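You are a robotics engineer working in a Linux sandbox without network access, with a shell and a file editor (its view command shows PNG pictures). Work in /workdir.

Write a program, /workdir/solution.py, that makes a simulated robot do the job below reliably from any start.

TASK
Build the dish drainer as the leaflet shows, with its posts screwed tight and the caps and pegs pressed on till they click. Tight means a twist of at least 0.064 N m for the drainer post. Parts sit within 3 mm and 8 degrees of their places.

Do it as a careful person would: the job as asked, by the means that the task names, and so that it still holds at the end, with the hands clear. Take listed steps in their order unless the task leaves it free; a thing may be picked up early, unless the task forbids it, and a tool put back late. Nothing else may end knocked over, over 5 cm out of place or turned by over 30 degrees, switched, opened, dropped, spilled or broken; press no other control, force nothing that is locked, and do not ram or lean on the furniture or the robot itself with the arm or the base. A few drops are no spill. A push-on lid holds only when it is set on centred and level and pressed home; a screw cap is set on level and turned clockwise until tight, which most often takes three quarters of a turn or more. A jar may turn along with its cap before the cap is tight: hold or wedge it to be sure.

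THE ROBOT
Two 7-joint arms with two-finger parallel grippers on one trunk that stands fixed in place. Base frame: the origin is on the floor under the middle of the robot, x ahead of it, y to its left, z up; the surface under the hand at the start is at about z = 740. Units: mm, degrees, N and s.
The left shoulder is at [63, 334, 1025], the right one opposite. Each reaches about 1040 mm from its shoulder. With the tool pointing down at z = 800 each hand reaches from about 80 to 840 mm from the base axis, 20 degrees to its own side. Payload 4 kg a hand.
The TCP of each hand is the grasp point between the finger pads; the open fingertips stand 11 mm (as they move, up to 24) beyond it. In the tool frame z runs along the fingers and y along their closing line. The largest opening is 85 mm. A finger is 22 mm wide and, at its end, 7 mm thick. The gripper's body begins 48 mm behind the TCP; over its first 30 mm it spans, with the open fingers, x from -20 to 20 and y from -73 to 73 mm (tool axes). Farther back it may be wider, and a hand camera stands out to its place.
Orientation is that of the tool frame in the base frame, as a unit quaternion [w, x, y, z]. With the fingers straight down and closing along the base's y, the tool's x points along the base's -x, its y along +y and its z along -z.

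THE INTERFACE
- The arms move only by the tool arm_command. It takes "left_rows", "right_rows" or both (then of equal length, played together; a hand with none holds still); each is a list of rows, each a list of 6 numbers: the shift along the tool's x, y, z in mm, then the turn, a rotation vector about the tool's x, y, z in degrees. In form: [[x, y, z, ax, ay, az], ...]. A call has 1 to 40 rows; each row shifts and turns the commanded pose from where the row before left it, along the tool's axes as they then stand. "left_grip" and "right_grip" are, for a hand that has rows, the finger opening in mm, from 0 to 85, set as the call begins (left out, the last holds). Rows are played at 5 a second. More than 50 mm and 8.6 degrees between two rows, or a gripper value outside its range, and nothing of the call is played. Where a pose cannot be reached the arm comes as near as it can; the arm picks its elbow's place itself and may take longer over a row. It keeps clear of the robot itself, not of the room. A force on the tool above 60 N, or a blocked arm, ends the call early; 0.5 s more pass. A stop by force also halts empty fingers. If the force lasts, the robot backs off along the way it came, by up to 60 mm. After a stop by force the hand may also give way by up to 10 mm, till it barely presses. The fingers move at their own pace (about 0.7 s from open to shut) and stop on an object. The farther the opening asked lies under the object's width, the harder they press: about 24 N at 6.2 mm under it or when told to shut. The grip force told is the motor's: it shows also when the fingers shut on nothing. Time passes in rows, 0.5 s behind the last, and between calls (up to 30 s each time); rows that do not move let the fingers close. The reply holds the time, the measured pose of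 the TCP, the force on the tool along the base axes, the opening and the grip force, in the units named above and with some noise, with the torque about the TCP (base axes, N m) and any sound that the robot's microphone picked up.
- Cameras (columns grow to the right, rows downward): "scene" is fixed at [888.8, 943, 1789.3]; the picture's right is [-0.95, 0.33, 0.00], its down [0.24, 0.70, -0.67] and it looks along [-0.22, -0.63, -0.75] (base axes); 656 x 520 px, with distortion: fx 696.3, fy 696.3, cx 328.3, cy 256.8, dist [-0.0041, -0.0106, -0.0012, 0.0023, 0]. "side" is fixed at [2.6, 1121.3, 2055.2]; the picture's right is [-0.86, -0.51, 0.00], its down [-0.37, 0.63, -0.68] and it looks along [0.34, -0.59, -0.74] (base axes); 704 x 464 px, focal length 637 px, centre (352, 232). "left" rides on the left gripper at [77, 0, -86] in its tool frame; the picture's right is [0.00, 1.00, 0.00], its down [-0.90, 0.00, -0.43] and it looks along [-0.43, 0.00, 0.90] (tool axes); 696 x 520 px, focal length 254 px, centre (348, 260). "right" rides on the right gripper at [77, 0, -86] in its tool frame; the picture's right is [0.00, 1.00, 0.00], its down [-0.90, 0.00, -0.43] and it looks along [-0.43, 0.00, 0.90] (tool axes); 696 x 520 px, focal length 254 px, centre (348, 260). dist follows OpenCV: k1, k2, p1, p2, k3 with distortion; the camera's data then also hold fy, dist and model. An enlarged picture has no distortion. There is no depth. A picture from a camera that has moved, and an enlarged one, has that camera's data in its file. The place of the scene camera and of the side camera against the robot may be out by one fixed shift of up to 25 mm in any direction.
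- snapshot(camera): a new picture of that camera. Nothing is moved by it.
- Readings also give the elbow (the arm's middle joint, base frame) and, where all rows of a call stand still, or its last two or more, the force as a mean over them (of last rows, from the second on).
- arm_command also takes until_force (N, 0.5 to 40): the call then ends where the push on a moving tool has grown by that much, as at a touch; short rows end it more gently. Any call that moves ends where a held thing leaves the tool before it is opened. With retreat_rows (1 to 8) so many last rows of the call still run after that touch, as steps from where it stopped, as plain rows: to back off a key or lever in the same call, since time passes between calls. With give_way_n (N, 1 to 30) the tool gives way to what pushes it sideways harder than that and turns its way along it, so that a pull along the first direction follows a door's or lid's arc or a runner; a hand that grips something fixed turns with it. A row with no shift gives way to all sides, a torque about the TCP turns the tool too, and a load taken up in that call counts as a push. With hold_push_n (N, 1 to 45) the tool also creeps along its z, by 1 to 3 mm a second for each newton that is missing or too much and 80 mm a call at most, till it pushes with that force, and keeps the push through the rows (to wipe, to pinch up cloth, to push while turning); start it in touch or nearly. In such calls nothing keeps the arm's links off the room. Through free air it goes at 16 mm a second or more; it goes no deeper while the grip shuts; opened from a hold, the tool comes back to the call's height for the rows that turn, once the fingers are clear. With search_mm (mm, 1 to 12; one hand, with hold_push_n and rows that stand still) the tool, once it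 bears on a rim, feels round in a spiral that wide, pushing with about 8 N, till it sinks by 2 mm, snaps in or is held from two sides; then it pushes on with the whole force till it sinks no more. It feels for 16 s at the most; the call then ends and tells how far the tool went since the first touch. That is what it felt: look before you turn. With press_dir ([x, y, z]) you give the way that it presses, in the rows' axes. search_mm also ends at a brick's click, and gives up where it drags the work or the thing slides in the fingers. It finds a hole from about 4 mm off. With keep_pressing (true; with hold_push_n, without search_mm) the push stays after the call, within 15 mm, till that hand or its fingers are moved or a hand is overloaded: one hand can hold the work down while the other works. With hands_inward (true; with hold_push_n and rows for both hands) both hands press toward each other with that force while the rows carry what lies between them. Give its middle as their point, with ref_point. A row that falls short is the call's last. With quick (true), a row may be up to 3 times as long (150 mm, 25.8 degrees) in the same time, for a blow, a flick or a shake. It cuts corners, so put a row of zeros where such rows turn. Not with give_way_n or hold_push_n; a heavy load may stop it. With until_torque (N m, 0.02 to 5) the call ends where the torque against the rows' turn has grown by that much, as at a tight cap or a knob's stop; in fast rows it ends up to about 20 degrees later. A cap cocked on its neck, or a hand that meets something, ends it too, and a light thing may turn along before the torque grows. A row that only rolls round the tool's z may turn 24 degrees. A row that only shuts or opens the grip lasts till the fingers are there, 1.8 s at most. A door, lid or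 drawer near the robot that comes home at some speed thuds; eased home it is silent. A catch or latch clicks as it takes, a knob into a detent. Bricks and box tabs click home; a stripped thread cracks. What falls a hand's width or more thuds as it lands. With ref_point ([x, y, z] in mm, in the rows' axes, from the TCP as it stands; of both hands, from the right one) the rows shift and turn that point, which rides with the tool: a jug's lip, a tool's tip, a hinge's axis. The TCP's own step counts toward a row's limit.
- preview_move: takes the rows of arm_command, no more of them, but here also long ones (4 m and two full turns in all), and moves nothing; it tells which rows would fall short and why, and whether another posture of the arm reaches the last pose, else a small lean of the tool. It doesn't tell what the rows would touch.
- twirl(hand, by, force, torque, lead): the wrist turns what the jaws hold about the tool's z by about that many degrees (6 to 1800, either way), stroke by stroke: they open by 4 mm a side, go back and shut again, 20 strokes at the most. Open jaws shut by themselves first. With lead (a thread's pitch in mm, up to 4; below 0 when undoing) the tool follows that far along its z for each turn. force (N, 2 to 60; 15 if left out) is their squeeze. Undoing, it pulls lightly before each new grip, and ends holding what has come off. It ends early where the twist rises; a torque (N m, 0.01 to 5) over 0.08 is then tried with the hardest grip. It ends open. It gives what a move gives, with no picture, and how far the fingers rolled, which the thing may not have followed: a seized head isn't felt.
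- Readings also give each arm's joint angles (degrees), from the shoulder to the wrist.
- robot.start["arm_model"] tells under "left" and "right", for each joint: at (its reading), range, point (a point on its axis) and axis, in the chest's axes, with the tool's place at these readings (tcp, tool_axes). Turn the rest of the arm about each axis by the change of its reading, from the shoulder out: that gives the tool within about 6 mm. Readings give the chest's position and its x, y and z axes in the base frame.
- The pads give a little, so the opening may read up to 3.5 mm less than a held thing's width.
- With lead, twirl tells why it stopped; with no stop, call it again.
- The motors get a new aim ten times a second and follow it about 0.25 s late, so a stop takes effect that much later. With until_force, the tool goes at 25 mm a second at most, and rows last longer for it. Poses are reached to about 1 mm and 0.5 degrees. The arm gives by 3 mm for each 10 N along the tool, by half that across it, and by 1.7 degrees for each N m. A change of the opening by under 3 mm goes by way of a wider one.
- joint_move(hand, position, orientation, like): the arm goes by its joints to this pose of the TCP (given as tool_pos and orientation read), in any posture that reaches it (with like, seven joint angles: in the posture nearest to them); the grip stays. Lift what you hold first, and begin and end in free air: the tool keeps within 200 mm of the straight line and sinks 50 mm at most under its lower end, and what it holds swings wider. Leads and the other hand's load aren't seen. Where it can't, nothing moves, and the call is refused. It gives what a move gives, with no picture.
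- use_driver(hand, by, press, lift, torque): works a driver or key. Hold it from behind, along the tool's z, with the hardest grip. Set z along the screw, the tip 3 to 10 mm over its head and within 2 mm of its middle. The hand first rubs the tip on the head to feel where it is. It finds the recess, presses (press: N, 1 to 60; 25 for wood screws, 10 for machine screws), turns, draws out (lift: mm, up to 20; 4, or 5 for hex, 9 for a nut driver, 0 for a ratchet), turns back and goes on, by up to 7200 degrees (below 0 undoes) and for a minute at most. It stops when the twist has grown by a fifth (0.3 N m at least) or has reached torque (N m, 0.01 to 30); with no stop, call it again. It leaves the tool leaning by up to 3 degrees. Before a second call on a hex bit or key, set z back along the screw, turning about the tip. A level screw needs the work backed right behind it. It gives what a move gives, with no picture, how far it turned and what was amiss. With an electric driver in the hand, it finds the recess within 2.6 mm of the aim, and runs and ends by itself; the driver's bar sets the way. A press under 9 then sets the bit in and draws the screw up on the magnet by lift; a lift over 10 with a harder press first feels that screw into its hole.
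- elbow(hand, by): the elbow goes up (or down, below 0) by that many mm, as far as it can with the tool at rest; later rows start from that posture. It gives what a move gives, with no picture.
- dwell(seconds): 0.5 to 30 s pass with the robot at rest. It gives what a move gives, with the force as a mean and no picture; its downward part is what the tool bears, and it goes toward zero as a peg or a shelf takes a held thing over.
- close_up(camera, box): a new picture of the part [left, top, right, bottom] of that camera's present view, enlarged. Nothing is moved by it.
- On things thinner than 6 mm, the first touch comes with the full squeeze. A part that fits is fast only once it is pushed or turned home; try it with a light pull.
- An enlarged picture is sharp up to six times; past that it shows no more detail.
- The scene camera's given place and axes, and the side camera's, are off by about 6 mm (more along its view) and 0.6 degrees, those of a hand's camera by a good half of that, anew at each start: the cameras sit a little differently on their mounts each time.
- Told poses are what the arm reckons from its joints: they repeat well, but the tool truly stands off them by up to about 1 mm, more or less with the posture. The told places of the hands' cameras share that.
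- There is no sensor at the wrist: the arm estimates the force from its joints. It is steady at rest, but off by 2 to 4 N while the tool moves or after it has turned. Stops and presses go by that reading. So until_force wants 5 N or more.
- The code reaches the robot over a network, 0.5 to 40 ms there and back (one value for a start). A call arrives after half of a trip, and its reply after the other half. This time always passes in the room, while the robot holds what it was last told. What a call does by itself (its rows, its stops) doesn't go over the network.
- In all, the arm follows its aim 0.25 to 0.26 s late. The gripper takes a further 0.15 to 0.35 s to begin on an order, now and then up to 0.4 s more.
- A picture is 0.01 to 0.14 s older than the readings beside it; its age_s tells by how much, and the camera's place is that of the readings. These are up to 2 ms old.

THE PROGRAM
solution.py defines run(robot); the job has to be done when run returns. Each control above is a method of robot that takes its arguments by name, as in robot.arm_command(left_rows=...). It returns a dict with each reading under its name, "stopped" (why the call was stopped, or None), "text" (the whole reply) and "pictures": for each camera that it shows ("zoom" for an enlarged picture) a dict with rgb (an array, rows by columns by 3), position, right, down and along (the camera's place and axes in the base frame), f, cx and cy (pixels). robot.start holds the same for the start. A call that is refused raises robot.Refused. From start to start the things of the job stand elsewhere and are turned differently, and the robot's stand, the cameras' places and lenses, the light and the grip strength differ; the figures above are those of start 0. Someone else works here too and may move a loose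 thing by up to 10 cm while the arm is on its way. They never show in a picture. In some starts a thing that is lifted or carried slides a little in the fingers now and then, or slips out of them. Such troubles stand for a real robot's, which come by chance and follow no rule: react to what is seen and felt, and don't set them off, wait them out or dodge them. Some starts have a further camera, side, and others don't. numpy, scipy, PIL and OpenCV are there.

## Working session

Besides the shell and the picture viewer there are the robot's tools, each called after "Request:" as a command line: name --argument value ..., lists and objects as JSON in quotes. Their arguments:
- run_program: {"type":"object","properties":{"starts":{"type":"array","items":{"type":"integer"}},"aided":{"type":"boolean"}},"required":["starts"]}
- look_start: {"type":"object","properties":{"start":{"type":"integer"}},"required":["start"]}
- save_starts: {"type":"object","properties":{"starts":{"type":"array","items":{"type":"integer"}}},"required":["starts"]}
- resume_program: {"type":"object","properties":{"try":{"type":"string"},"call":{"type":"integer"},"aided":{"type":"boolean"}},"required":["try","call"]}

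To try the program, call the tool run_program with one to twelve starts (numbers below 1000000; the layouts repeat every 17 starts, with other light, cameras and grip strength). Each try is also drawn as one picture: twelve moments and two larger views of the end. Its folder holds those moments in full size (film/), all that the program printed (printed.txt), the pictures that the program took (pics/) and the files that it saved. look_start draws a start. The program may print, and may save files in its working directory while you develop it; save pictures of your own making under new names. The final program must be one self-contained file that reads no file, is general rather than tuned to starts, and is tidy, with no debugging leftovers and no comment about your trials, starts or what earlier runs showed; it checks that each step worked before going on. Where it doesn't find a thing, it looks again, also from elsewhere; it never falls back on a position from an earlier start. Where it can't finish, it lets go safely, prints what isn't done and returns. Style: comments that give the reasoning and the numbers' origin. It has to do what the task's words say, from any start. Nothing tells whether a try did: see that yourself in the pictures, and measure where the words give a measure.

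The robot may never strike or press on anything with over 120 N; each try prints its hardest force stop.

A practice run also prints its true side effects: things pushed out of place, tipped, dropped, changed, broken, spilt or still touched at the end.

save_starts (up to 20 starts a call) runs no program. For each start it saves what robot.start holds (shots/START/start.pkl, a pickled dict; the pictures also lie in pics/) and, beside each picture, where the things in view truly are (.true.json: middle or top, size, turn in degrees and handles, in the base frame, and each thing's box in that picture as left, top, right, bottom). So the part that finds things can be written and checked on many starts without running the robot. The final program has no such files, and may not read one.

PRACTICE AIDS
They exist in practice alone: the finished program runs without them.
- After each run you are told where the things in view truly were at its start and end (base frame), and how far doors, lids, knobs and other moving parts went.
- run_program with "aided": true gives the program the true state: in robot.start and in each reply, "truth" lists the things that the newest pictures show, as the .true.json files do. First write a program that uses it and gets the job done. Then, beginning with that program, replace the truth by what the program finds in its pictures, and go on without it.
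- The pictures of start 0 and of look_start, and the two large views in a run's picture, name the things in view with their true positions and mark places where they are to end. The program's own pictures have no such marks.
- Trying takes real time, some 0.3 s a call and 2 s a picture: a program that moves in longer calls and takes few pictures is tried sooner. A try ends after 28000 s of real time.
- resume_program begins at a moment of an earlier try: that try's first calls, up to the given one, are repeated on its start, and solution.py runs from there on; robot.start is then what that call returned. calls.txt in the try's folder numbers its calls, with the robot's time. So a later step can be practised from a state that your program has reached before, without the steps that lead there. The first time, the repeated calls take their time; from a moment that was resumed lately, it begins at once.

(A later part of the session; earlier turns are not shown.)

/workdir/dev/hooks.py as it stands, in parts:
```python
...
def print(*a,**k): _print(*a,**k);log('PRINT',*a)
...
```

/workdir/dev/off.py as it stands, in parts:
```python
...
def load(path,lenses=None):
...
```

View /workdir/tmp/a.png

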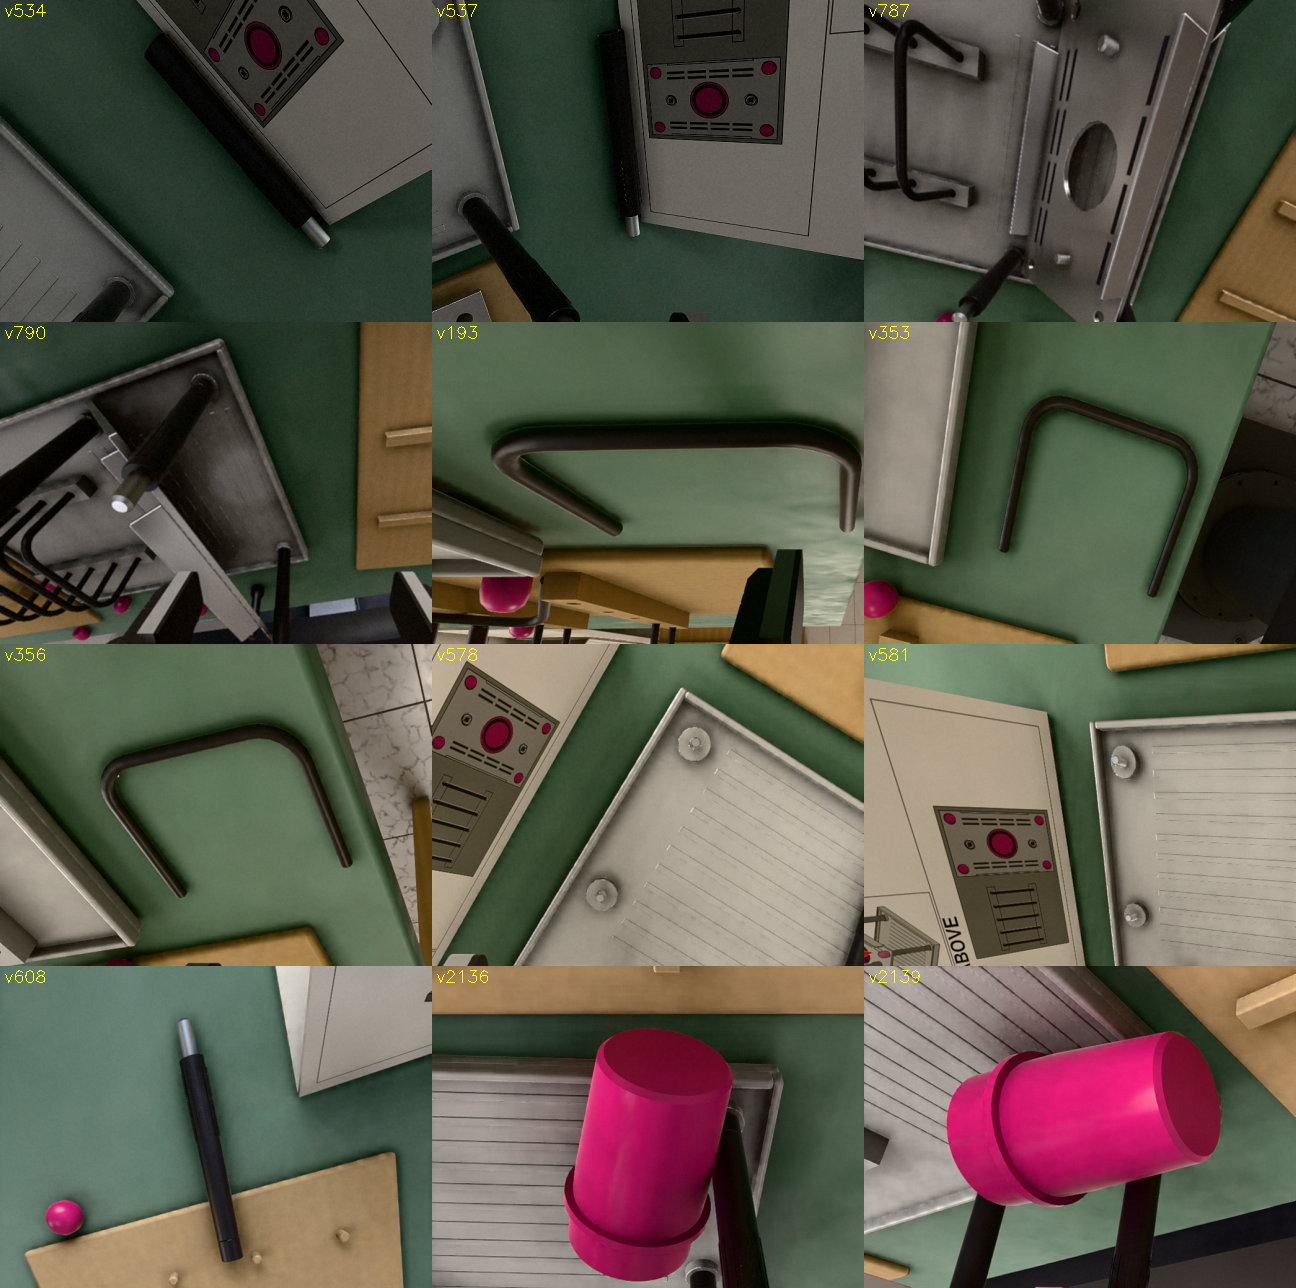

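```bash
cd /workdir; sh() { awk -v a=$2 -v b=$3 '$1>=a && $1<=b' runs/016_start$1/log.txt | grep -v "fit#\|look \|find" | sed -e "s/; the commanded.*//; s/  */ /g; s/\[ /[/g; s/F \[[^]]*\] w [0-9.]* [0-9.]*//; s/out of reach, approached as far as the arm can//; s/{[^}]*}//" | cut -c1-210; echo; }; sh 31 430 447; sh 31 520 527; sh 23 1165 1180; sh 50 875 889; sh 23 612 625
```

```text
 430 549.0 l travel/move 4  [232.6 1.9 868.6] y45 t[13. -13.]  j7 46 ey 139 
 431 550.1 l travel/move 3 [232.7 1.9 868.5] y45 t[13. -12.]  j7 47 ey 140 
 432 550.1 > examine True hoop c[317.2 -23. 740.7] lean 86 yaw -14 
 433 556.3 l travel/move 9 [351.5 450.7 1020.2] y180 t[-0. -0.]  j7 26 ey 328 
 434 557.4 l travel/move 3 [350. 449.2 1020.5] y180 t[0. -0.]  j7 26 ey 328 
 435 560.0 r travel/move 4  [563. -5.5 973.5] y-150 t[12. 0.]  j7 -32 ey -348 !! right hand : row 3 (row 3: joint 1 at its end (1 is at the shoulder); short by 17.0 mm and 4.0 degrees)
 436 560.9 r travel/move elbow [562.8 -5.6 973.7] y-150 t[12. 0.]  j7 -32 ey -348 !! right hand : row 1
 437 561.6 r travel/move 2  [562.8 -5.6 973.6] y-150 t[12. 0.]  j7 -32 ey -348 !! right hand : row 1 (row 1: joint 1 at its end (1 is at the shoulder); short by 36.0 mm and 9.0 degrees)
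 438 562.5 r travel/move elbow [562.8 -5.6 973.6] y-150 t[12. 0.]  j7 -32 ey -348 !! right hand : row 1
 439 563.2 r travel/move 2  [562.8 -5.6 973.6] y-150 t[12. 0.]  j7 -32 ey -348 !! right hand : row 1 (row 1: joint 1 at its end (1 is at the shoulder); short by 36.0 mm and 9.0 degrees)
 440 564.0 r travel/move elbow [562.8 -5.6 973.6] y-150 t[12. 0.]  j7 -32 ey -348 !! right hand : row 1
 440 564.0 PRINT Setback: the right hand does not reach its goal.
 440 564.0 ==== install post 4 real 1003
 441 566.0 r travel/move 7 [349.3 -450.1 1021.2] y180 t[0. -0.]  j7 -38 ey -647 
 442 569.0 r mind_elbow/travel elbow [349.8 -449.9 1021.3] y180 t[-0. -0.]  j7 19 ey -359 !! right hand : row 1
 443 570.2 r travel/move 3 [350. -450.1 1019.8] y180 t[-0. -0.]  j7 19 ey -362 
 444 572.5 l travel/move 5  [522.6 163.2 973.7] y135 t[0. 0.]  j7 39 ey 199 
 445 574.4 l travel/move 3 [521.7 159.9 973. ] y135 t[0. 0.]  j7 39 ey 198 
 447 575.7 l travel/move 2  [530. 31.8 942. ] y120 t[15. 9.]  j7 34 ey 94 

 520 708.1 l travel/move 3 [350.5 449.8 1020.5] y-180 t[0. 0.]  j7 29 ey 310 
 521 708.9 r travel/move 1 [406. -256. 927.3] y-150 t[-0. 0.]  j7 -47 ey -563 
 522 710.5 r travel/move 6  [505.7 -11.2 919.2] y-132 t[5. -3.]  j7 -32 ey -348 !! right hand : row 4 (row 4: joint 1 at its end (1 is at the shoulder); short by 35.0 mm and 2.0 degrees)
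 523 711.5 r travel/move elbow [505.8 -11.8 920. ] y-132 t[5. -3.]  j7 -30 ey -347 !! right hand : row 1
 524 712.2 r travel/move 3  [505.7 -11.5 920. ] y-132 t[5. -3.]  j7 -30 ey -347 !! right hand : row 1 (row 1: joint 1 at its end (1 is at the shoulder); short by 62.0 mm and 4.0 degrees)
 525 713.0 r travel/move elbow [505.7 -11.5 920. ] y-132 t[5. -3.]  j7 -30 ey -347 !! right hand : row 1
 526 714.0 r travel/move 3  [507.2 -10.3 919.4] y-132 t[6. -3.]  j7 -32 ey -349 !! right hand : row 1 (row 1: joint 1 at its end (1 is at the shoulder); short by 60.0 mm and 4.0 degrees)
 527 715.1 r travel/move elbow [507.5 -10.3 919.9] y-132 t[5. -3.]  j7 -30 ey -348 !! right hand : row 1
 527 715.1 PRINT Setback: the right hand does not reach its goal.
 527 715.1 ==== install post 5 real 1268

1166 1619.8 r travel/move 4  [503.9 -232.1 1029.6] y-148 t[0. -0.]  j7 28 ey -262 
1167 1621.3 r travel/move 4  [465.6 -176.1 1029.3] y148 t[-0. -0.]  j7 -23 ey -135 
1168 1622.8 r travel/move 4  [430.3 -125. 1030.3] y90 t[-0. 0.]  j7 -77 ey -57 
1169 1623.9 r travel/move 3 [430.3 -125.3 1030.5] y90 t[0. 0.]  j7 -77 ey -58 
1171 1626.5 r travel/move 2 [406.7 -221.4 1026.5] y117 t[0. 0.]  j7 -57 ey -194 
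1172 1627.7 r travel/move 2 [377.5 -334.5 1024.2] y148 t[0. -0.]  j7 -26 ey -312 
1173 1629.1 r travel/move 2 [350.3 -450.6 1020.8] y-180 t[0. -0.]  j7 26 ey -329 
1174 1630.2 r travel/move 3 [350.7 -449.5 1019.7] y180 t[-0. 0.]  j7 25 ey -328 
1175 1632.2 l travel/move 3  [522.1 64.4 1039. ] y-108 t[-0. -0.]  j7 -136 ey 345 !! left hand : row 2 (row 2: joint 1 at its end (1 is at the shoulder); short by 12.0 mm and 2.0 degrees)
1176 1633.0 l travel/move elbow [521.9 64.5 1039.3] y-108 t[-0. -0.]  j7 -136 ey 345 !! left hand : row 1
1177 1633.8 l travel/move 1  [524.3 64.5 1038.8] y-108 t[-0. -0.]  j7 -136 ey 345 !! left hand : row 1 (row 1: joint 1 at its end (1 is at the shoulder); short by 71.0 mm and 12.0 degrees)
1178 1634.7 l travel/move elbow [524.4 64.6 1038.6] y-108 t[-0. -0.]  j7 -136 ey 345 !! left hand : row 1
1179 1635.4 l travel/move 1  [526.8 64.5 1039.2] y-108 t[-0. -0.]  j7 -136 ey 343 !! left hand : row 1 (row 1: joint 1 at its end (1 is at the shoulder); short by 69.0 mm and 12.0 degrees)
1180 1636.2 l travel/move elbow [526.7 64.4 1039.1] y-108 t[-0. -0.]  j7 -136 ey 343 !! left hand : row 1
1180 1636.2 PRINT Setback: the left hand does not reach its goal.
1180 1636.2 ==== install cap 9 real 2686

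 875 1269.7 r travel/move 4  [504.9 -232.2 1029.8] y-149 t[0. -0.]  j7 40 ey -192 
 876 1271.1 r travel/move 4  [465.4 -176.1 1029.8] y148 t[-0. -0.]  j7 -10 ey -65 
 877 1272.6 r travel/move 4  [430. -124.4 1029.3] y90 t[-0. 0.]  j7 -65 ey 2 
 878 1273.7 r travel/move 3 [429.9 -125.6 1030.8] y90 t[0. 0.]  j7 -66 ey -2 
 880 1287.3 r travel/move 2 [406.8 -220.2 1026.5] y117 t[0. 0.]  j7 -42 ey -113 
 881 1288.4 r travel/move 2 [378.1 -336.5 1025.2] y148 t[-0. -0.]  j7 -23 ey -294 
 882 1289.8 r travel/move 2 [349.6 -450.1 1019.8] y180 t[0. 0.]  j7 28 ey -320 
 883 1291.0 r travel/move 3 [350.1 -449. 1020. ] y180 t[-0. -0.]  j7 26 ey -323 
 884 1293.1 l travel/move 3  [521.5 64.7 1038.8] y-108 t[-0. -0.]  j7 -137 ey 345 !! left hand : row 2 (row 2: joint 1 at its end (1 is at the shoulder); short by 12.0 mm and 2.0 degrees)
 885 1294.0 l travel/move elbow [521.4 64.7 1038.9] y-108 t[-0. -0.]  j7 -136 ey 344 !! left hand : row 1
 886 1294.7 l travel/move 1  [523. 64.1 1039. ] y-108 t[-0. -0.]  j7 -136 ey 343 !! left hand : row 1 (row 1: joint 1 at its end (1 is at the shoulder); short by 71.0 mm and 12.0 degrees)
 887 1295.5 l travel/move elbow [523.1 64.1 1039.1] y-108 t[-0. -0.]  j7 -136 ey 343 !! left hand : row 1
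 888 1296.2 l travel/move 1  [525.3 64.7 1040.2] y-108 t[-1. -0.]  j7 -136 ey 345 !! left hand : row 1 (row 1: joint 1 at its end (1 is at the shoulder); short by 70.0 mm and 12.0 degrees)
 889 1297.0 l travel/move elbow [525.2 64.6 1039.9] y-108 t[-1. -0.]  j7 -136 ey 345 !! left hand : row 1
 889 1297.0 PRINT Setback: the left hand does not reach its goal.
 889 1297.0 ==== install shelf 9 real 2288

 612 883.1 l travel/move 3  [585.7 324.6 877.2] y179 t[0. 6.]  j7 18 ey 246 
 613 885.5 l travel/move 9 [586.6 324.4 803.9] y178 t[0. 6.]  j7 21 ey 240 
 615 887.5 l lower/take 7 [586.3 324.3 769.8] y178 t[0. 6.]  j7 22 ey 240 
 616 888.8 l set_fingers/take 1  [586.3 324.3 770. ] y178 t[0. 6.]  j7 22 ey 240 
 617 890.3 l take/take 5 [586.6 324.1 794.4] y178 t[0. 6.]  j7 21 ey 241 
 618 892.4 l lower/set_aside 11 [586.4 324.9 769.9] y178 t[0. 6.]  j7 21 ey 242 !! stopped in row 7 (left hand): the force on the tool changed by as much as was asked
 619 893.5 l set_fingers/let_go 1  [586.4 324.9 769.9] y178 t[0. 6.]  j7 21 ey 242 
 620 895.0 l settle/rise 5 [585.8 324.3 814.6] y178 t[0. 6.]  j7 20 ey 244 
 621 896.2 l travel/move 2 [586.1 325.1 877.9] y178 t[0. 6.]  j7 18 ey 250 
 622 897.1 l travel/move 2  [514.6 324.7 912.7] y180 t[0. -0.]  j7 17 ey 251 
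 623 898.2 l travel/move 3 [516.6 324.2 912.6] y-180 t[0. 0.]  j7 17 ey 251 
 625 899.8 l travel/move 2  [613.7 410.5 880.8] y-165 t[-5. 17.]  j7 8 ey 325 
```

```bash
cd /workdir; python3 - <<'E'
import pickle
S=pickle.load(open('shots/0/start.pkl','rb'))
import pprint
for j in S['arm_model']['left']['joints'] if 'joints' in S['arm_model']['left'] else S['arm_model']['left']: print(j)
print([j['range'] for j in S['arm_model']['right']['joints']])
E
ls runs/016_start31; sed -n '436,441p' runs/016_start31/calls.txt | cut -c1-300
```

```text
at
range
point
axis
slides
tcp
tool_axes
calls.txt
f
film
film.png
log.txt
pics
printed.txt
solution.py
state0073.gz
state0092.gz
state0134.gz
state0151.gz
state0193.gz
state0238.gz
state0271.gz
state0329.gz
state0356.gz
state0368.gz
state0380.gz
state0392.gz
state0410.gz
state0426.gz
state0440.gz
state0512.gz
state0527.gz
state0547.gz
state0573.gz
state0602.gz
state0616.gz
state0639.gz
state0730.gz
state0749.gz
state0801.gz
state0838.gz
state0883.gz
state0920.gz
state1020.gz
state1044.gz
state1094.gz
state1148.gz
state1191.gz
state1245.gz
state1307.gz
state1326.gz
state1334.gz
state1357.gz
state1369.gz
state1383.gz
state1404.gz
state1451.gz
state1518.gz
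state1580.gz
state1642.gz
state1704.gz
state1766.gz
state1828.gz
state1890.gz
state1952.gz
state2014.gz
state2076.gz
state2138.gz
state2201.gz
state2264.gz
state2326.gz
state2388.gz
state2450.gz
state2512.gz
state2577.gz
state2641.gz
state2705.gz
state2769.gz
state2833.gz
state2897.gz
state2961.gz
state3025.gz
state3089.gz
state3153.gz
state3217.gz
state3281.gz
state3345.gz
state3409.gz
state3473.gz
state3537.gz
state3601.gz
v
436 560.9 s elbow
437 561.6 s arm_command
438 562.5 s elbow
439 563.2 s arm_command
440 564.0 s elbow
441 566.0 s arm_commandTraceback (most recent call last):
  File "<stdin>", line 5, in <module>
KeyError: 'joints'
```

```bash
cd /workdir; wc -l src/*.py; cat src/a_shapes.py src/b_vision.py
```

```text
  247 src/a_shapes.py
  380 src/b_vision.py
  404 src/c_plan.py
  151 src/d_arms.py
  362 src/e_bench.py
  437 src/f_job.py
 1981 total
"""Builds the dish drainer in the leaflet's order: hoops, posts, shelf, caps, pegs, cup.

Every part has a small model of convex pieces. The models are fitted to the edges in the
hand cameras' pictures and drawn into a height map, against which grasps and paths are
checked. Each part is looked at again before the grasp, in the hand, and on its place.
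Units are mm, degrees, N and s; a pose is a 4 x 4 matrix in the robot's base frame.
"""
import contextlib
import functools
import itertools
from collections import namedtuple

import cv2
import numpy as np
from scipy.optimize import least_squares
from scipy.spatial import ConvexHull
from scipy.spatial.distance import cdist
from scipy.spatial.transform import Rotation, Slerp

UP = np.array([0.0, 0.0, 1.0])
HANDS = ("left", "right")
TABLE = 740.0
BOARD = TABLE + 8
# What a fallen part may lie on: table, board, tray, hoop rack, rail, and the fitted shelf.
LEVELS = TABLE + np.array([0, 8, 12, 22, 27, 132])


# ---------------------------------------------------------------------------- poses

def pose(shift=(0, 0, 0), turn=(0, 0, 0)):
    """The pose (or stack of poses) of a shift and a rotation vector."""
    shift, turn = np.broadcast_arrays(np.asarray(shift, float), np.asarray(turn, float))
    result = np.zeros(shift.shape[:-1] + (4, 4))
    matrices = Rotation.from_rotvec(np.radians(turn).reshape(-1, 3)).as_matrix()
    result[..., :3, :3] = matrices.reshape(shift.shape + (3,))
    result[..., :3, 3] = shift
    result[..., 3, 3] = 1
    return result


def spin(degrees):
    return pose(turn=np.multiply.outer(degrees, UP))


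def raised(T, height):
    return pose(np.multiply.outer(height, UP)) @ T


def inverse(T):
    return np.linalg.inv(T)


def moved(T, points):
    """Points (n x 3) carried by a pose, or by each of a stack of poses."""
    return np.asarray(points, float) @ np.swapaxes(T[..., :3, :3], -1, -2) + T[..., None, :3, 3]


def combined(*stacks):
    """Every product of one pose from each stack."""
    return functools.reduce(lambda A, B: (A[:, None] @ B).reshape(-1, 4, 4), stacks)


def turn_of(T):
    return Rotation.from_matrix(T[..., :3, :3]).as_rotvec(degrees=True)


def lean_of(T):
    """The angle between a pose's z axis and the vertical."""
    return np.degrees(np.arccos(np.clip(T[..., 2, 2], -1, 1)))


def yaw_of(T):
    return np.degrees(np.arctan2(T[..., 1, 0], T[..., 0, 0]))


def levelled(T):
    return pose(T[:3, 3]) @ spin(yaw_of(T))


def norm(v):
    return np.linalg.norm(v, axis=-1)


def wrapped(degrees):
    return (degrees + 180) % 360 - 180


def apart(A, B):
    """The distance and the angle between two poses."""
    return norm(A[..., :3, 3] - B[..., :3, 3]), norm(turn_of(inverse(A) @ B))


def angle_between(a, b):
    return np.degrees(np.arccos(np.clip((a * b).sum(-1) / (norm(a) * norm(b) + 1e-9), -1, 1)))


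# ---------------------------------------------------------------------------- models

def block(x, y, z):
    return np.array(list(itertools.product(x, y, z)), float)


def turned(*profile):
    """A convex body of revolution about z, from (radius, height) pairs."""
    a = np.linspace(0, 2 * np.pi, 32, endpoint=False)
    return np.concatenate([np.c_[r * np.cos(a), r * np.sin(a), 0 * a + z] for r, z in profile])


def wire(path, radius):
    """The pieces of a round wire along a path in the xz plane."""
    pieces = []
    for (x0, z0), (x1, z1) in zip(path, path[1:]):
        along = pose((x0, 0, z0), (0, np.degrees(np.arctan2(x1 - x0, z1 - z0)), 0))
        pieces.append(moved(along, turned((radius, 0), (radius, np.hypot(x1 - x0, z1 - z0)))))
    return pieces


class Shape:
    """A kind of thing. Its origin is the middle of its underside, with z up as assembled.

    solids:  convex pieces that take up room
    marks:   (colour, convex piece) pairs whose outlines show in a picture
    screens: pieces that may hide the marks
    cores:   points that have the thing's colour from every side; gaps: points that lack it
    rests:   (rotation vector, yaw period) of each way in which it can stand or lie on a table
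    leans:   rotation vectors of ways in which it can lean on other things after a fall
    """

    def __init__(self, name, colour, solids, cores=(), rests=(), marks=None, screens=(), gaps=(),
                 leans=()):
        self.name, self.colour, self.solids, self.screens = name, colour, solids, screens
        self.marks = [(colour, piece) for piece in solids] if marks is None else marks
        self.cores, self.gaps = np.reshape(cores, (-1, 3)), np.reshape(gaps, (-1, 3))
        self.vertices = np.concatenate(solids)
        self.middle = (self.vertices.min(0) + self.vertices.max(0)) / 2
        self.radius = norm(self.vertices - self.middle).max()
        self.faces = [np.unique(ConvexHull(piece).equations.round(5), axis=0) for piece in solids]
        self.rests = [(self.set_down(pose(turn=turn), 0), period) for turn, period in rests]
        self.leans = [(self.set_down(pose(turn=turn), 0), 360) for turn in leans]

    def set_down(self, T, support):
        return raised(T, support - moved(T, self.vertices)[:, 2].min())

    def centre(self, T):
        return moved(T, [self.middle])[..., 0, :]

    def pieces(self, T):
        return [moved(T, piece) for piece in self.solids]


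def on_axis(*heights):
    return [(0, 0, z) for z in heights]


# All sizes below were measured in close-ups of the parts, from several sides.
HOLES = [(-138 + 31 * k, y, 27.3) for k in range(5) for y in (-45, 45)]
STUDS = [(x, y, 26.5) for x in (138, 40) for y in (-88, 88)]
# The tray's edges are rounded; this is the piece that has the same outline.
TRAY = np.r_[block((-159.6, 159.6), (-109.6, 109.6), (3.3,)),
             block((-160.3, 160.3), (-110.3, 110.3), (18.5,))]
HOLE_MARKS = [("dark", turned((3, 0)) + hole) for hole in HOLES]
BASE = Shape(
    "base", "dark",
    [block((-160, 160), (-110, 110), (0, 12))]
    + [block((-160, 160), (105 * s, 110 * s), (0, 20)) for s in (-1, 1)]
    + [block((155 * s, 160 * s), (-110, 110), (0, 20)) for s in (-1, 1)]
    + [block((-151, 0), (37 * s, 53 * s), (0, 27.3)) for s in (-1, 1)]
    + [turned((9.5, 0), (9.5, 17), (3, 26.5)) + (x, y, 0) for x, y, _ in STUDS],
    HOLES, [((0, 0, 0), 360)], HOLE_MARKS + [("plain", TRAY)],
    gaps=[(x + 12, y, z) for x, y, z in HOLES] + [(x, 0.75 * y, z) for x, y, z in HOLES[::3]])
HOLES_ALONE = Shape("holes", "dark", [TRAY], marks=HOLE_MARKS)

HOOP_HALF = [(45, 0), (45, 15), (45, 64), (42.7, 71.2), (38, 76), (30.5, 78.5)]
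HOOP_WIRE = wire(HOOP_HALF + [(-x, z) for x, z in HOOP_HALF[::-1]], 2.85)
# The lowest 15 mm of the legs are mostly hidden in a rail, so they are no marks.
HOOP = Shape(
    "hoop", "dark", HOOP_WIRE,
    [(x, 0, 78.5) for x in (0, -15, 15, -30, 30)]
    + [(x, 0, z) for x in (-45, 45) for z in (25, 43, 61)],
    [((0, 0, 0), 180), ((90, 0, 0), 360)], [("dark", piece) for piece in HOOP_WIRE[1:-1]],
    leans=[(0, 9, 0)] + [(tilt, 0, 0) for tilt in (12, 25, 38, 51, 64, 77, 103)])
# Above a rail and well under the bar, the legs stand where their holes are, however it leans.
HOOP_ANKLES = [turned((2.85, 16), (2.85, 34)) + (x, 0, 0) for x in (-45, 45)]

POST_PIN = turned((4, 110), (4, 126), (2.5, 128))
POST_BODY = turned((7, 0), (7, 110))
POST = Shape("post", "dark", [POST_BODY, POST_PIN], on_axis(60, 10, 35, 85, 105),
             [((0, 0, 0), 0), ((0, 90, 0), 360)], [("dark", POST_BODY)], [POST_PIN],
             leans=[(0, tilt, 0) for tilt in (20, 35, 50, 65, 80)])

CAP = Shape("cap", "pink", [turned((9, 0), (9.8, 4), (9.8, 13.2), (8.5, 18.2), (4.8, 21.8))],
            on_axis(10, 4, 16) + [(5, 0, 10), (-5, 0, 10), (0, 5, 10), (0, -5, 10)],
            [((0, 0, 0), 0), ((0, 90, 0), 360)])

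PEG = Shape("peg", "dark",
            [turned((9.4, 0), (9.4, 12), (6, 16)), turned((6.1, 16), (6.1, 65.2), (4.5, 70.7))],
            on_axis(35, 6, 20, 50, 62), [((0, 0, 0), 0), ((0, 87, 0), 360)],
            leans=[(0, tilt, 0) for tilt in (45, 70, 105)])

CUP = Shape("cup", "pink", [turned((23, 0), (27, 61)), turned((30, 61), (30, 65)),
                            turned((27.2, 65), (27.2, 86))],
            on_axis(43, 8, 78) + [(x, y, 43) for x in (-14, 14) for y in (-14, 14)],
            [((0, 0, 0), 0), ((0, 85, 0), 360), ((180, 0, 0), 0)])

SLOTS = [block((x - 1.83, x + 1.83), (y - 14.85, y + 14.85), (4,))
         for x in (-39.5, 39.5, -48.5, 48.5) for y in (-17.55, 17.55, -52.55, 52.55)]
LIPS = [block((61 * s, 64 * s), (-67, 67), (4, 22)) for s in (-1, 1)]
PLATE = block((-64, 64), (-103, 103), (0, 4))
SHELF = Shape("shelf", "dark",
              [PLATE] + LIPS + [turned((4, 4), (4, 14)) + (0, y, 0) for y in (-63, 63)],
              [slot.mean(0) + (0, y, 0) for slot in SLOTS for y in (-9, 9)],
              [((0, 0, 0), 180)], [("dark", slot) for slot in SLOTS], LIPS,
              [(x, y, 4) for x in (-33, 33) for y in (-50, -35, 35, 50)]
              + [(x, y, 4) for x in (-42, 42) for y in (-75, 75)])

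# An A3 sheet that leans back on its stand and faces the robot, to within 30 degrees.
LEAN = pose(turn=(0, 30, 0))
LEAFLET = Shape(
    "leaflet", "plain", [moved(LEAN, block((0, 2), (-210, 210), (0, 297)))],
    moved(LEAN, [(0, y, z) for z in (12, 70, 140) for y in (0, -100, 100, -198, 198)]),
    [((0, 0, -30), 60)],
    gaps=np.r_[moved(LEAN, [(0, y, z) for z in (12, 70, 140) for y in (-222, 222)]),
               [(-10, y, 0) for y in range(-200, 201, 50)]])


def finger_reach(opening):
    """How far the fingertips stand beyond the TCP: they swing on links 57 mm long."""
    return 24 - 0.95 * (57 - np.sqrt(57 ** 2 - (opening / 2 - 5) ** 2))


def gripper_pieces(opening):
    """The fingers, and the rest of the hand, as convex pieces in the tool frame."""
    tip, pad = finger_reach(opening), opening / 2
    fingers, body = [], []
    for s in (-1, 1):
        fingers += [block((-11, 11), (s * pad, s * (pad + 7)), (tip - 6.5, tip)),
                    block((-11, 11), (s * pad, s * (pad + 13.5)), (tip - 38, tip - 6.5))]
        knuckle = block((-14, 14), (s * (pad + 4), s * (pad + 31)), (tip - 46,))
        body += [np.r_[block((-11, 11), (s * pad, s * (pad + 15)), (tip - 28,)), knuckle],
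                 np.r_[knuckle, block((-20, 20), (s * 10, s * 73), (-80, -68))]]
    body += [block((-20, 20), (-42, 42), (-102, -52)),
             block((-56, -34), (-25, 25), (-124, -86)),
             turned((44, -100), (48, -330))]
    return fingers, body


CAMERA_PIECES = [block((40, 100), (-16, 16), (-120, -83)), block((36, 80), (-48, 48), (-175, -138))]


# ---------------------------------------------------------------------------- pictures

# The hand camera in the tool frame, as the robot's description gives it.
CAMERA = pose((76.9, 0, -86), (0, -25.5, 0)) @ spin(90)
FOCAL, PICTURE = 254.2, np.array([696, 520])
COLOURS = ("dark", "pink", "plain")
# For each, the least step across an edge that stands out from shading, as a share of the
# brightness there.
LEAST_STEP = np.array([0.14, 0.22, 0.04])

# A grid on the table, wider than both arms reach.
CELL, CORNER, GRID = 2.0, np.array([60.0, -860.0]), (560, 860)


def cell_of(points):
    index = np.rint((np.asarray(points)[..., :2] - CORNER) / CELL).astype(int)
    return np.clip(index[..., 0], 0, GRID[0] - 1), np.clip(index[..., 1], 0, GRID[1] - 1)


class View:
    """One picture of a hand camera. `lens` holds that camera's mounting error and white."""

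    def __init__(self, picture, lens, told, opening):
        self.lens, self.told = lens, told
        self.focal = picture["f"]
        self.centre = np.array([picture["cx"], picture["cy"]]) - 0.5
        self.rgb = picture["rgb"]
        self.size = np.array(self.rgb.shape[1::-1])
        light, red, warm = self.layers()
        # Toward the inside of a dark, a pink and a grey thing, one of these layers rises.
        self.signs = np.dstack([-light, (red - warm / 2) / (light + 12), red])
        self.hand_pieces = [moved(told @ inverse(CAMERA), piece)
                            for piece in sum(gripper_pieces(opening), [])[:-2]]

    @property
    def fingers(self):
        return self.cover(self.hand_pieces, 1 + self.focal / 100)

    @property
    def eye(self):
        return self.told @ self.lens.error

    def project(self, points, eye=None):
        eye = self.eye if eye is None else eye
        local = (points - eye[:3, 3]) @ eye[:3, :3]
        return self.centre + self.focal * local[..., :2] / np.maximum(local[..., 2:], 5)

    def scale(self, points):
        """Pixels per mm at these points."""
        return self.focal / np.maximum((points - self.eye[:3, 3]) @ self.eye[:3, 2], 5)

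    def cover(self, pieces, margin=0):
        """A mask of what these pieces cover in the picture."""
        mask = np.zeros(self.rgb.shape[:2], np.uint8)
        for piece in pieces:
            uv = np.clip(self.project(piece), -20000, 20000)
            if (uv.max(0) > 0).all() and (uv.min(0) < self.size).all():
                cv2.fillConvexPoly(mask, cv2.convexHull(np.rint(uv * 8).astype(np.int32)), 1, shift=3)
        return cv2.dilate(mask, np.ones((2 * int(margin) + 1,) * 2)) if margin >= 1 else mask

    def layers(self):
        """Brightness, red less green, and red less blue, smoothed against the grain."""
        rgb = cv2.GaussianBlur(self.rgb.astype(np.float32) / self.lens.white, (0, 0), 0.8)
        return rgb.mean(2), rgb[..., 0] - rgb[..., 1], rgb[..., 0] - rgb[..., 2]

    def sample(self, uv):
        """The three signs at these pixels (rows x columns x 2)."""
        return cv2.remap(self.signs, uv.astype(np.float32), None, cv2.INTER_LINEAR,
                         borderMode=cv2.BORDER_REPLICATE)

    def share(self, colour):
        """How surely each pixel has this colour, from 0 to 1."""
        light, red, warm = self.layers()
        if colour == "dark":
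            # Darker than its surroundings within about 25 mm, so that shade does not count.
            width = 2 * int(self.focal / 25) + 1
            around = cv2.morphologyEx(light, cv2.MORPH_CLOSE, np.ones((width, width)))
            neutral = (red < 0.5 * light + 5) & (red > -0.25 * (light + 7))
            value = np.where(neutral, (0.82 - (light + 3) / (around + 3)) / 0.25, 0)
        elif colour == "pink":
            value = (red / (light + 7) - 0.45) / 0.3
        elif colour == "table":
            value = (-red / (light + 7) - 0.06) / 0.06
        elif colour == "board":
            value = np.where(red < 0.45 * light, (warm / (light + 7) - 0.28) / 0.1, 0)
        else:
            value = 1 - self.share("table") - self.share("board")
        return np.clip(value, 0, 1).astype(np.float32)

    def from_above(self, image, height):
        """The image thrown onto the level plane at this height, on the table's grid."""
        eye = self.eye
        steps = np.c_[(0, CELL, 0), (CELL, 0, 0), np.r_[CORNER, height] - eye[:3, 3]]
        lens = np.array([[self.focal, 0, self.centre[0]], [0, self.focal, self.centre[1]], UP])
        plane = cv2.warpPerspective(image, lens @ eye[:3, :3].T @ steps, GRID[::-1],
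                                    flags=cv2.INTER_LINEAR | cv2.WARP_INVERSE_MAP)
        depth = eye[:3, 2] @ steps
        ahead = np.add.outer(np.arange(GRID[0]) * depth[1], np.arange(GRID[1]) * depth[0])
        return plane * (np.abs(ahead + depth[2] - 400) < 380)


class Evidence:
    """How well several views agree that a point in space has a colour."""

    def __init__(self, views, colour, known=()):
        self.images = []
        for view in views:
            valid = 1 - np.maximum(view.fingers, view.cover(known, 1)).astype(np.float32)
            self.images.append((view, view.share(colour) * valid, valid))
        self.planes = {}

    def at(self, height):
        height = 2 * round(height / 2)
        if height not in self.planes:
            hits = sum(view.from_above(image, height) for view, image, _ in self.images)
            looks = sum(view.from_above(valid, height) for view, _, valid in self.images)
            self.planes[height] = hits / (looks + 0.2)
        return self.planes[height]


# ---------------------------------------------------------------------------- fitting

Outline = namedtuple("Outline", "points normals colours")
# Of the outline's points, so many are in sight, and so many of those lie on an edge.
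Fit = namedtuple("Fit", "pose agreement seen count")


def merit(found):
    """Good agreement over few points may be chance, so the count weighs in."""
    return found.agreement * np.sqrt(found.count)


def is_sure(found):
    """For a fit of the base. One that is off by one hole misses two of the ten holes and half of
    the tray's outline, and so stays under 0.7."""
    return found.agreement > 0.72 and found.count > 60


def outline(shape, T, view, known=()):
    """Points of the model that lie on its visible outline, with outward normals in the picture."""
    points, normals, colours = [], [], []
    for colour, piece in shape.marks:
        uv = view.project(moved(T, piece))
        order = cv2.convexHull(uv.astype(np.float32), returnPoints=False)[:, 0]
        order = np.r_[order, order[0]]
        sides = np.diff(uv[order], axis=0)
        run = np.r_[0, np.cumsum(norm(sides))]
        count = int(np.clip(run[-1] / (2 + view.focal / 130), 6, 200))
        at = (np.arange(count) + 0.5) * run[-1] / count
        side = sides[np.clip(np.searchsorted(run, at) - 1, 0, len(sides) - 1)]
        points.append(np.stack([np.interp(at, run, piece[order, k]) for k in range(3)], 1))
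        normals.append(side[:, ::-1] * (1, -1) / (norm(side)[:, None] + 1e-9))
        colours.append(np.full(count, COLOURS.index(colour)))
    points, normals, colours = map(np.concatenate, (points, normals, colours))
    own = [piece for colour, piece in shape.marks if colour != "plain"] + list(shape.screens)
    hidden = view.cover([moved(T, piece) for piece in own])
    if shape.colour == "pink":
        eye = view.eye[:3, 3]
        hidden |= view.cover([piece for piece in view.hand_pieces
                              if norm(piece.mean(0) - eye) < norm(shape.centre(T) - eye)], 1)
    else:
        # Black on black shows no edge, or the wrong one, whichever thing is in front.
        hidden |= view.fingers | view.cover(known, 1 + view.focal / 400)
    beside = np.rint(view.project(moved(T, points)) + 2 * normals).astype(int)
    good = ((beside > 3) & (beside < view.size - 4)).all(1)
    good[good] = hidden[beside[good, 1], beside[good, 0]] == 0
    return Outline(points[good], normals[good], colours[good])


def edge_strength(view, line, inside, outside):
    """The step from the outside to the inside, also in units of the least step that counts."""
    inside, outside, colours = view.sample(inside), view.sample(outside), line.colours[:, None]
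    step = np.take_along_axis(inside - outside, colours[..., None], 2)[..., 0]
    light = 10 - np.minimum(inside[..., 0], outside[..., 0])
    return step, step / np.where(colours == COLOURS.index("pink"), 1, light) / LEAST_STEP[colours]


def find_edges(view, line, T, reach):
    """For each outline point the sharpest fitting edge within reach, and whether there is one."""
    world = moved(T, line.points)
    span = np.clip(reach * np.median(view.scale(world)), 2, 30)
    offsets = np.linspace(-span, span, 25)
    normals = line.normals[:, None]
    uv = view.project(world)[:, None] + offsets[:, None] * normals
    half = max(1.3, span / 12)
    step, strength = edge_strength(view, line, uv - half * normals, uv + half * normals)
    rows = np.arange(len(uv))
    best = (step * (1 - 0.4 * (offsets / span) ** 2))[:, 1:-1].argmax(1) + 1
    before, peak, after = step[rows, best - 1], step[rows, best], step[rows, best + 1]
    fine = np.clip(0.5 * (before - after) / np.minimum(before - 2 * peak + after, -1e-6), -2, 2)
    edges = uv[rows, best] + (fine * span / 12)[:, None] * line.normals
    return edges, (strength[rows, best] > 1) & (np.abs(fine) < 2)


def fit(shape, guess, views, spread, axes=None, known=()):
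    """The pose near `guess` at which the model's outlines lie on the pictures' edges.

    `spread` tells how far the guess may be off: three shifts and three turns about the
    thing's middle, along `axes` (the base's if left out).
    """
    spread = np.array(spread, float)
    frame = pose(shape.centre(guess))
    if axes is not None:
        frame[:3, :3] = axes[:3, :3]
    local = inverse(frame) @ guess

    def at(change):
        return frame @ pose(change[..., :3], change[..., 3:]) @ local

    def outlines(change):
        lines = [(view, outline(shape, at(change), view, known)) for view in views]
        return [(view, line) for view, line in lines if len(line.points) > 3]

    # First a coarse draw from the spread, as edges alone would settle on a neighbour.
    change, draw = np.zeros(6), np.random.default_rng(0).normal(size=(700, 6))
    draw[0] = 0
    for share, band in ((1, 2.5), (0.4, 1.8), (0.15, 1.2)) if spread[:3].max() > 1 else ():
        trials = change + draw * spread * share
        poses, score, count = at(trials), 0, 1
        for view, line in outlines(change):
            line = Outline(*(column[::1 + len(line.points) // 70] for column in line))
            uv = view.project(moved(poses, line.points)).swapaxes(0, 1)
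            across = max(1.5, band * view.scale(frame[:3, 3])) * line.normals[:, None]
            strength = edge_strength(view, line, uv - across, uv + across)[1]
            score, count = score + np.clip(strength, -1, 3).sum(0), count + len(uv)
        change = trials[np.argmax(score / count - 0.01 * ((trials / spread) ** 2).sum(1))]

    # Then Gauss-Newton on the edges. A seventh unknown lets the outline swell or shrink.
    state, prior = np.r_[change, 0], np.r_[spread, 0.2] ** -2.0
    nudges = np.r_[np.zeros((1, 6)), np.eye(6) * 0.01]
    for reach in (3, 2, 1.2, 1.2):
        matched = [(view, line, *find_edges(view, line, at(state[:6]), reach))
                   for view, line in outlines(state[:6])]
        for _ in range(3):
            normal, pull, near = np.diag(prior), -prior * state, []
            for view, line, edges, found in matched:
                world = moved(at(state[:6] + nudges), line.points)
                scale = view.scale(world[0])
                miss = ((view.project(world) - edges) * line.normals).sum(2) / scale
                slope = np.c_[(miss[1:] - miss[0]).T / 0.01, np.ones(len(edges))]
                miss, noise = miss[0] + state[6], np.hypot(0.2, 0.4 / scale)
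                # A view's points share its errors, so together they weigh as 30 at most.
                weight = found * min(1, 30 / (found.sum() + 1)) / noise ** 2
                weight = weight / (1 + (miss / (noise * reach)) ** 2)
                normal, pull = normal + slope.T * weight @ slope, pull - slope.T @ (weight * miss)
                near.extend(found / (1 + (miss / (0.5 + 0.9 / scale)) ** 4))
            state = state + np.linalg.solve(normal, pull)
    return Fit(at(state[:6]), sum(near) / max(len(near), 1), len(near), sum(near))


def candidates(shape, evidence, rests, supports, area, most):
    """The likeliest poses, by how many of the shape's cores have its colour."""
    found = []
    for (rest, period), support in itertools.product(rests, supports):
        cores = moved(raised(rest, support), np.r_[shape.cores, shape.gaps])
        anchor = cores[0] * (1, 1, 0)
        first = evidence.at(cores[0, 2]) * area
        rows, columns = np.nonzero(first > 0.45)
        keep = np.argsort(-first[rows, columns], kind="stable")[:6000]
        spots = CORNER + CELL * np.c_[rows[keep], columns[keep]]
        # Yaw steps that move the farthest core by 3 mm.
        steps = int(np.radians(period) * norm((cores - anchor)[:, :2]).max() / 3) + 1
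        yaws = np.arange(steps) * period / steps
        offsets = moved(spin(yaws), cores - anchor)
        score = sum(evidence.at(core[2])[cell_of(spots[:, None] + offsets[:, k, :2])]
                    * (1 if k < len(shape.cores) else -1)
                    for k, core in enumerate(cores)) / len(shape.cores)
        taken = []
        for k in np.argsort(-score.max(1)):
            if score[k].max() < 0.35 or len(taken) == most:
                break
            if all(norm(spots[k] - spot) > 12 for spot in taken):
                taken.append(spots[k])
                T = pose((*spots[k], support)) @ spin(yaws[score[k].argmax()]) @ pose(-anchor) @ rest
                found.append((score[k].max(), T))
    return [T for _, T in sorted(found, key=lambda entry: -entry[0])]


def find(shape, views, area, known, wanted, fallen=False):
    """Up to `wanted` things of this shape in the area, the surest first.

    Unless they may have fallen, they are taken to stand upright on the table or on a board."""
    rests, supports, spread = shape.rests[:1], LEVELS[:2], (2, 2, 1.5, 1.5, 1.5, 3)
    groups, tried = [views], 3 * wanted + 6
    if fallen:
        rests, supports, spread, tried = shape.rests + shape.leans, LEVELS, (3, 3, 3, 5, 5, 4), 24
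    if shape is SHELF:
        # It may lie aslant on other things; then the views disagree, and each proposes alone.
        groups, tried = [[view] for view in views], 2 * len(supports)
        supports, spread = supports + 6, (2, 2, 5, 5, 5, 3)
    fits = []
    for group in groups:
        evidence = Evidence(group, shape.colour, known)
        for guess in candidates(shape, evidence, rests, supports, area, wanted + 5)[:tried]:
            found = fit(shape, guess, group, spread, known=known)
            if len(group) < len(views) and found.agreement > 0.4:
                found = fit(shape, found.pose, views, spread, known=known)
            fits.append(found)
    result = []
    for new in sorted(fits, key=merit, reverse=True):
        if new.agreement > 0.4 and new.count > 12 and all(
                norm(shape.centre(new.pose) - shape.centre(old.pose)) > 15 for old in result):
            result.append(new)
    return result[:wanted]


def refit_cap(found, views):
    """A cap looks much the same whichever way it stands or lies, so every way is tried."""
    fits, middle = [found], pose(CAP.centre(found.pose))
    for rest, period in CAP.rests:
        for yaw in range(0, max(period, 1), 30):
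            guess = middle @ spin(yaw) @ pose(-CAP.centre(rest)) @ rest
            fits.append(fit(CAP, guess, views, (1.5, 1.5, 1.5, 3, 3, 10)))
    return max(fits, key=lambda each: each.agreement)


def pin_end(T, views):
    """The pose of a lying post, end for end if the bright pin shows at its other end."""
    def contrast(end):
        total = 0
        for view in views:
            uv = view.project(moved(end, on_axis(114, 118, 122)))
            aside = np.multiply.outer((0, -1, 1), (uv[2] - uv[0])[::-1] * (1, -1))
            pin, left, right = view.sample(uv + aside[:, None]).mean(1) * (0.01, 1, 0)
            total += min(norm(pin - left), norm(pin - right))
        return total

    return max(T, T @ pose((0, 0, 110), (0, 180, 0)), key=contrast)


class Lens:
    """What is learnt about one hand camera: how it sits on its mount, and its colour cast."""

    def __init__(self):
        self.error, self.white = np.eye(4), np.ones(3, np.float32)


def calibrate(sightings):
    """Fits the cameras' mounting errors and the base's pose to the rails' holes.

    `sightings` pairs each view with the base's pose as that view alone shows it.
    """
    lenses = list(dict.fromkeys(view.lens for view, _ in sightings))
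    edges = []
    for view, T in sightings:
        line = outline(HOLES_ALONE, T, view)
        uv, found = find_edges(view, line, T, 1.2)
        edges.append((view, line.points[found], line.normals[found], uv[found]))
    start = levelled(sightings[0][1])
    # The unknowns, each in units of its described error: the base (the table's height is known),
    # the holes' seeming size, each camera's mount, and the arm's own error at each view.
    sizes = np.r_[50, 50, 1, 10, 0.5, np.tile([4, 4, 4, 0.4, 0.4, 0.4], len(lenses)),
                  np.tile([0.5, 0.5, 0.5, 0.1, 0.1, 0.1], len(edges))]

    def unpack(x):
        x = x * sizes
        errors = pose(*x[5:].reshape(-1, 2, 3).swapaxes(0, 1))
        return pose((*start[:2, 3] + x[:2], TABLE + x[2])) @ spin(yaw_of(start) + x[3]), x[4], errors

    def misses(x):
        base, swell, errors = unpack(x)
        result = [x]
        for (view, points, normals, uv), slack in zip(edges, errors[len(lenses):]):
            world = moved(base, points)
            seen = view.project(world, view.told @ slack @ errors[lenses.index(view.lens)])
            result.append((((seen - uv) * normals).sum(1) + swell) / 0.6)
        return np.concatenate(result)

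    base, _, errors = unpack(least_squares(misses, np.zeros(len(sizes)), method="lm").x)
    for lens, error in zip(lenses, errors):
        lens.error = error
    # The tray is a neutral grey.
    for view, T in sightings:
        uv = view.project(moved(T, [(x, y, 10) for x in range(-130, -20, 10) for y in (-15, 0, 15)]))
        columns, rows = np.clip(uv, 0, view.size - 1).astype(int).T
        grey = np.median(view.rgb[rows, columns], 0)
        view.lens.white = np.clip(grey / grey.mean(), 0.85, 1.15).astype(np.float32)
    return base
```

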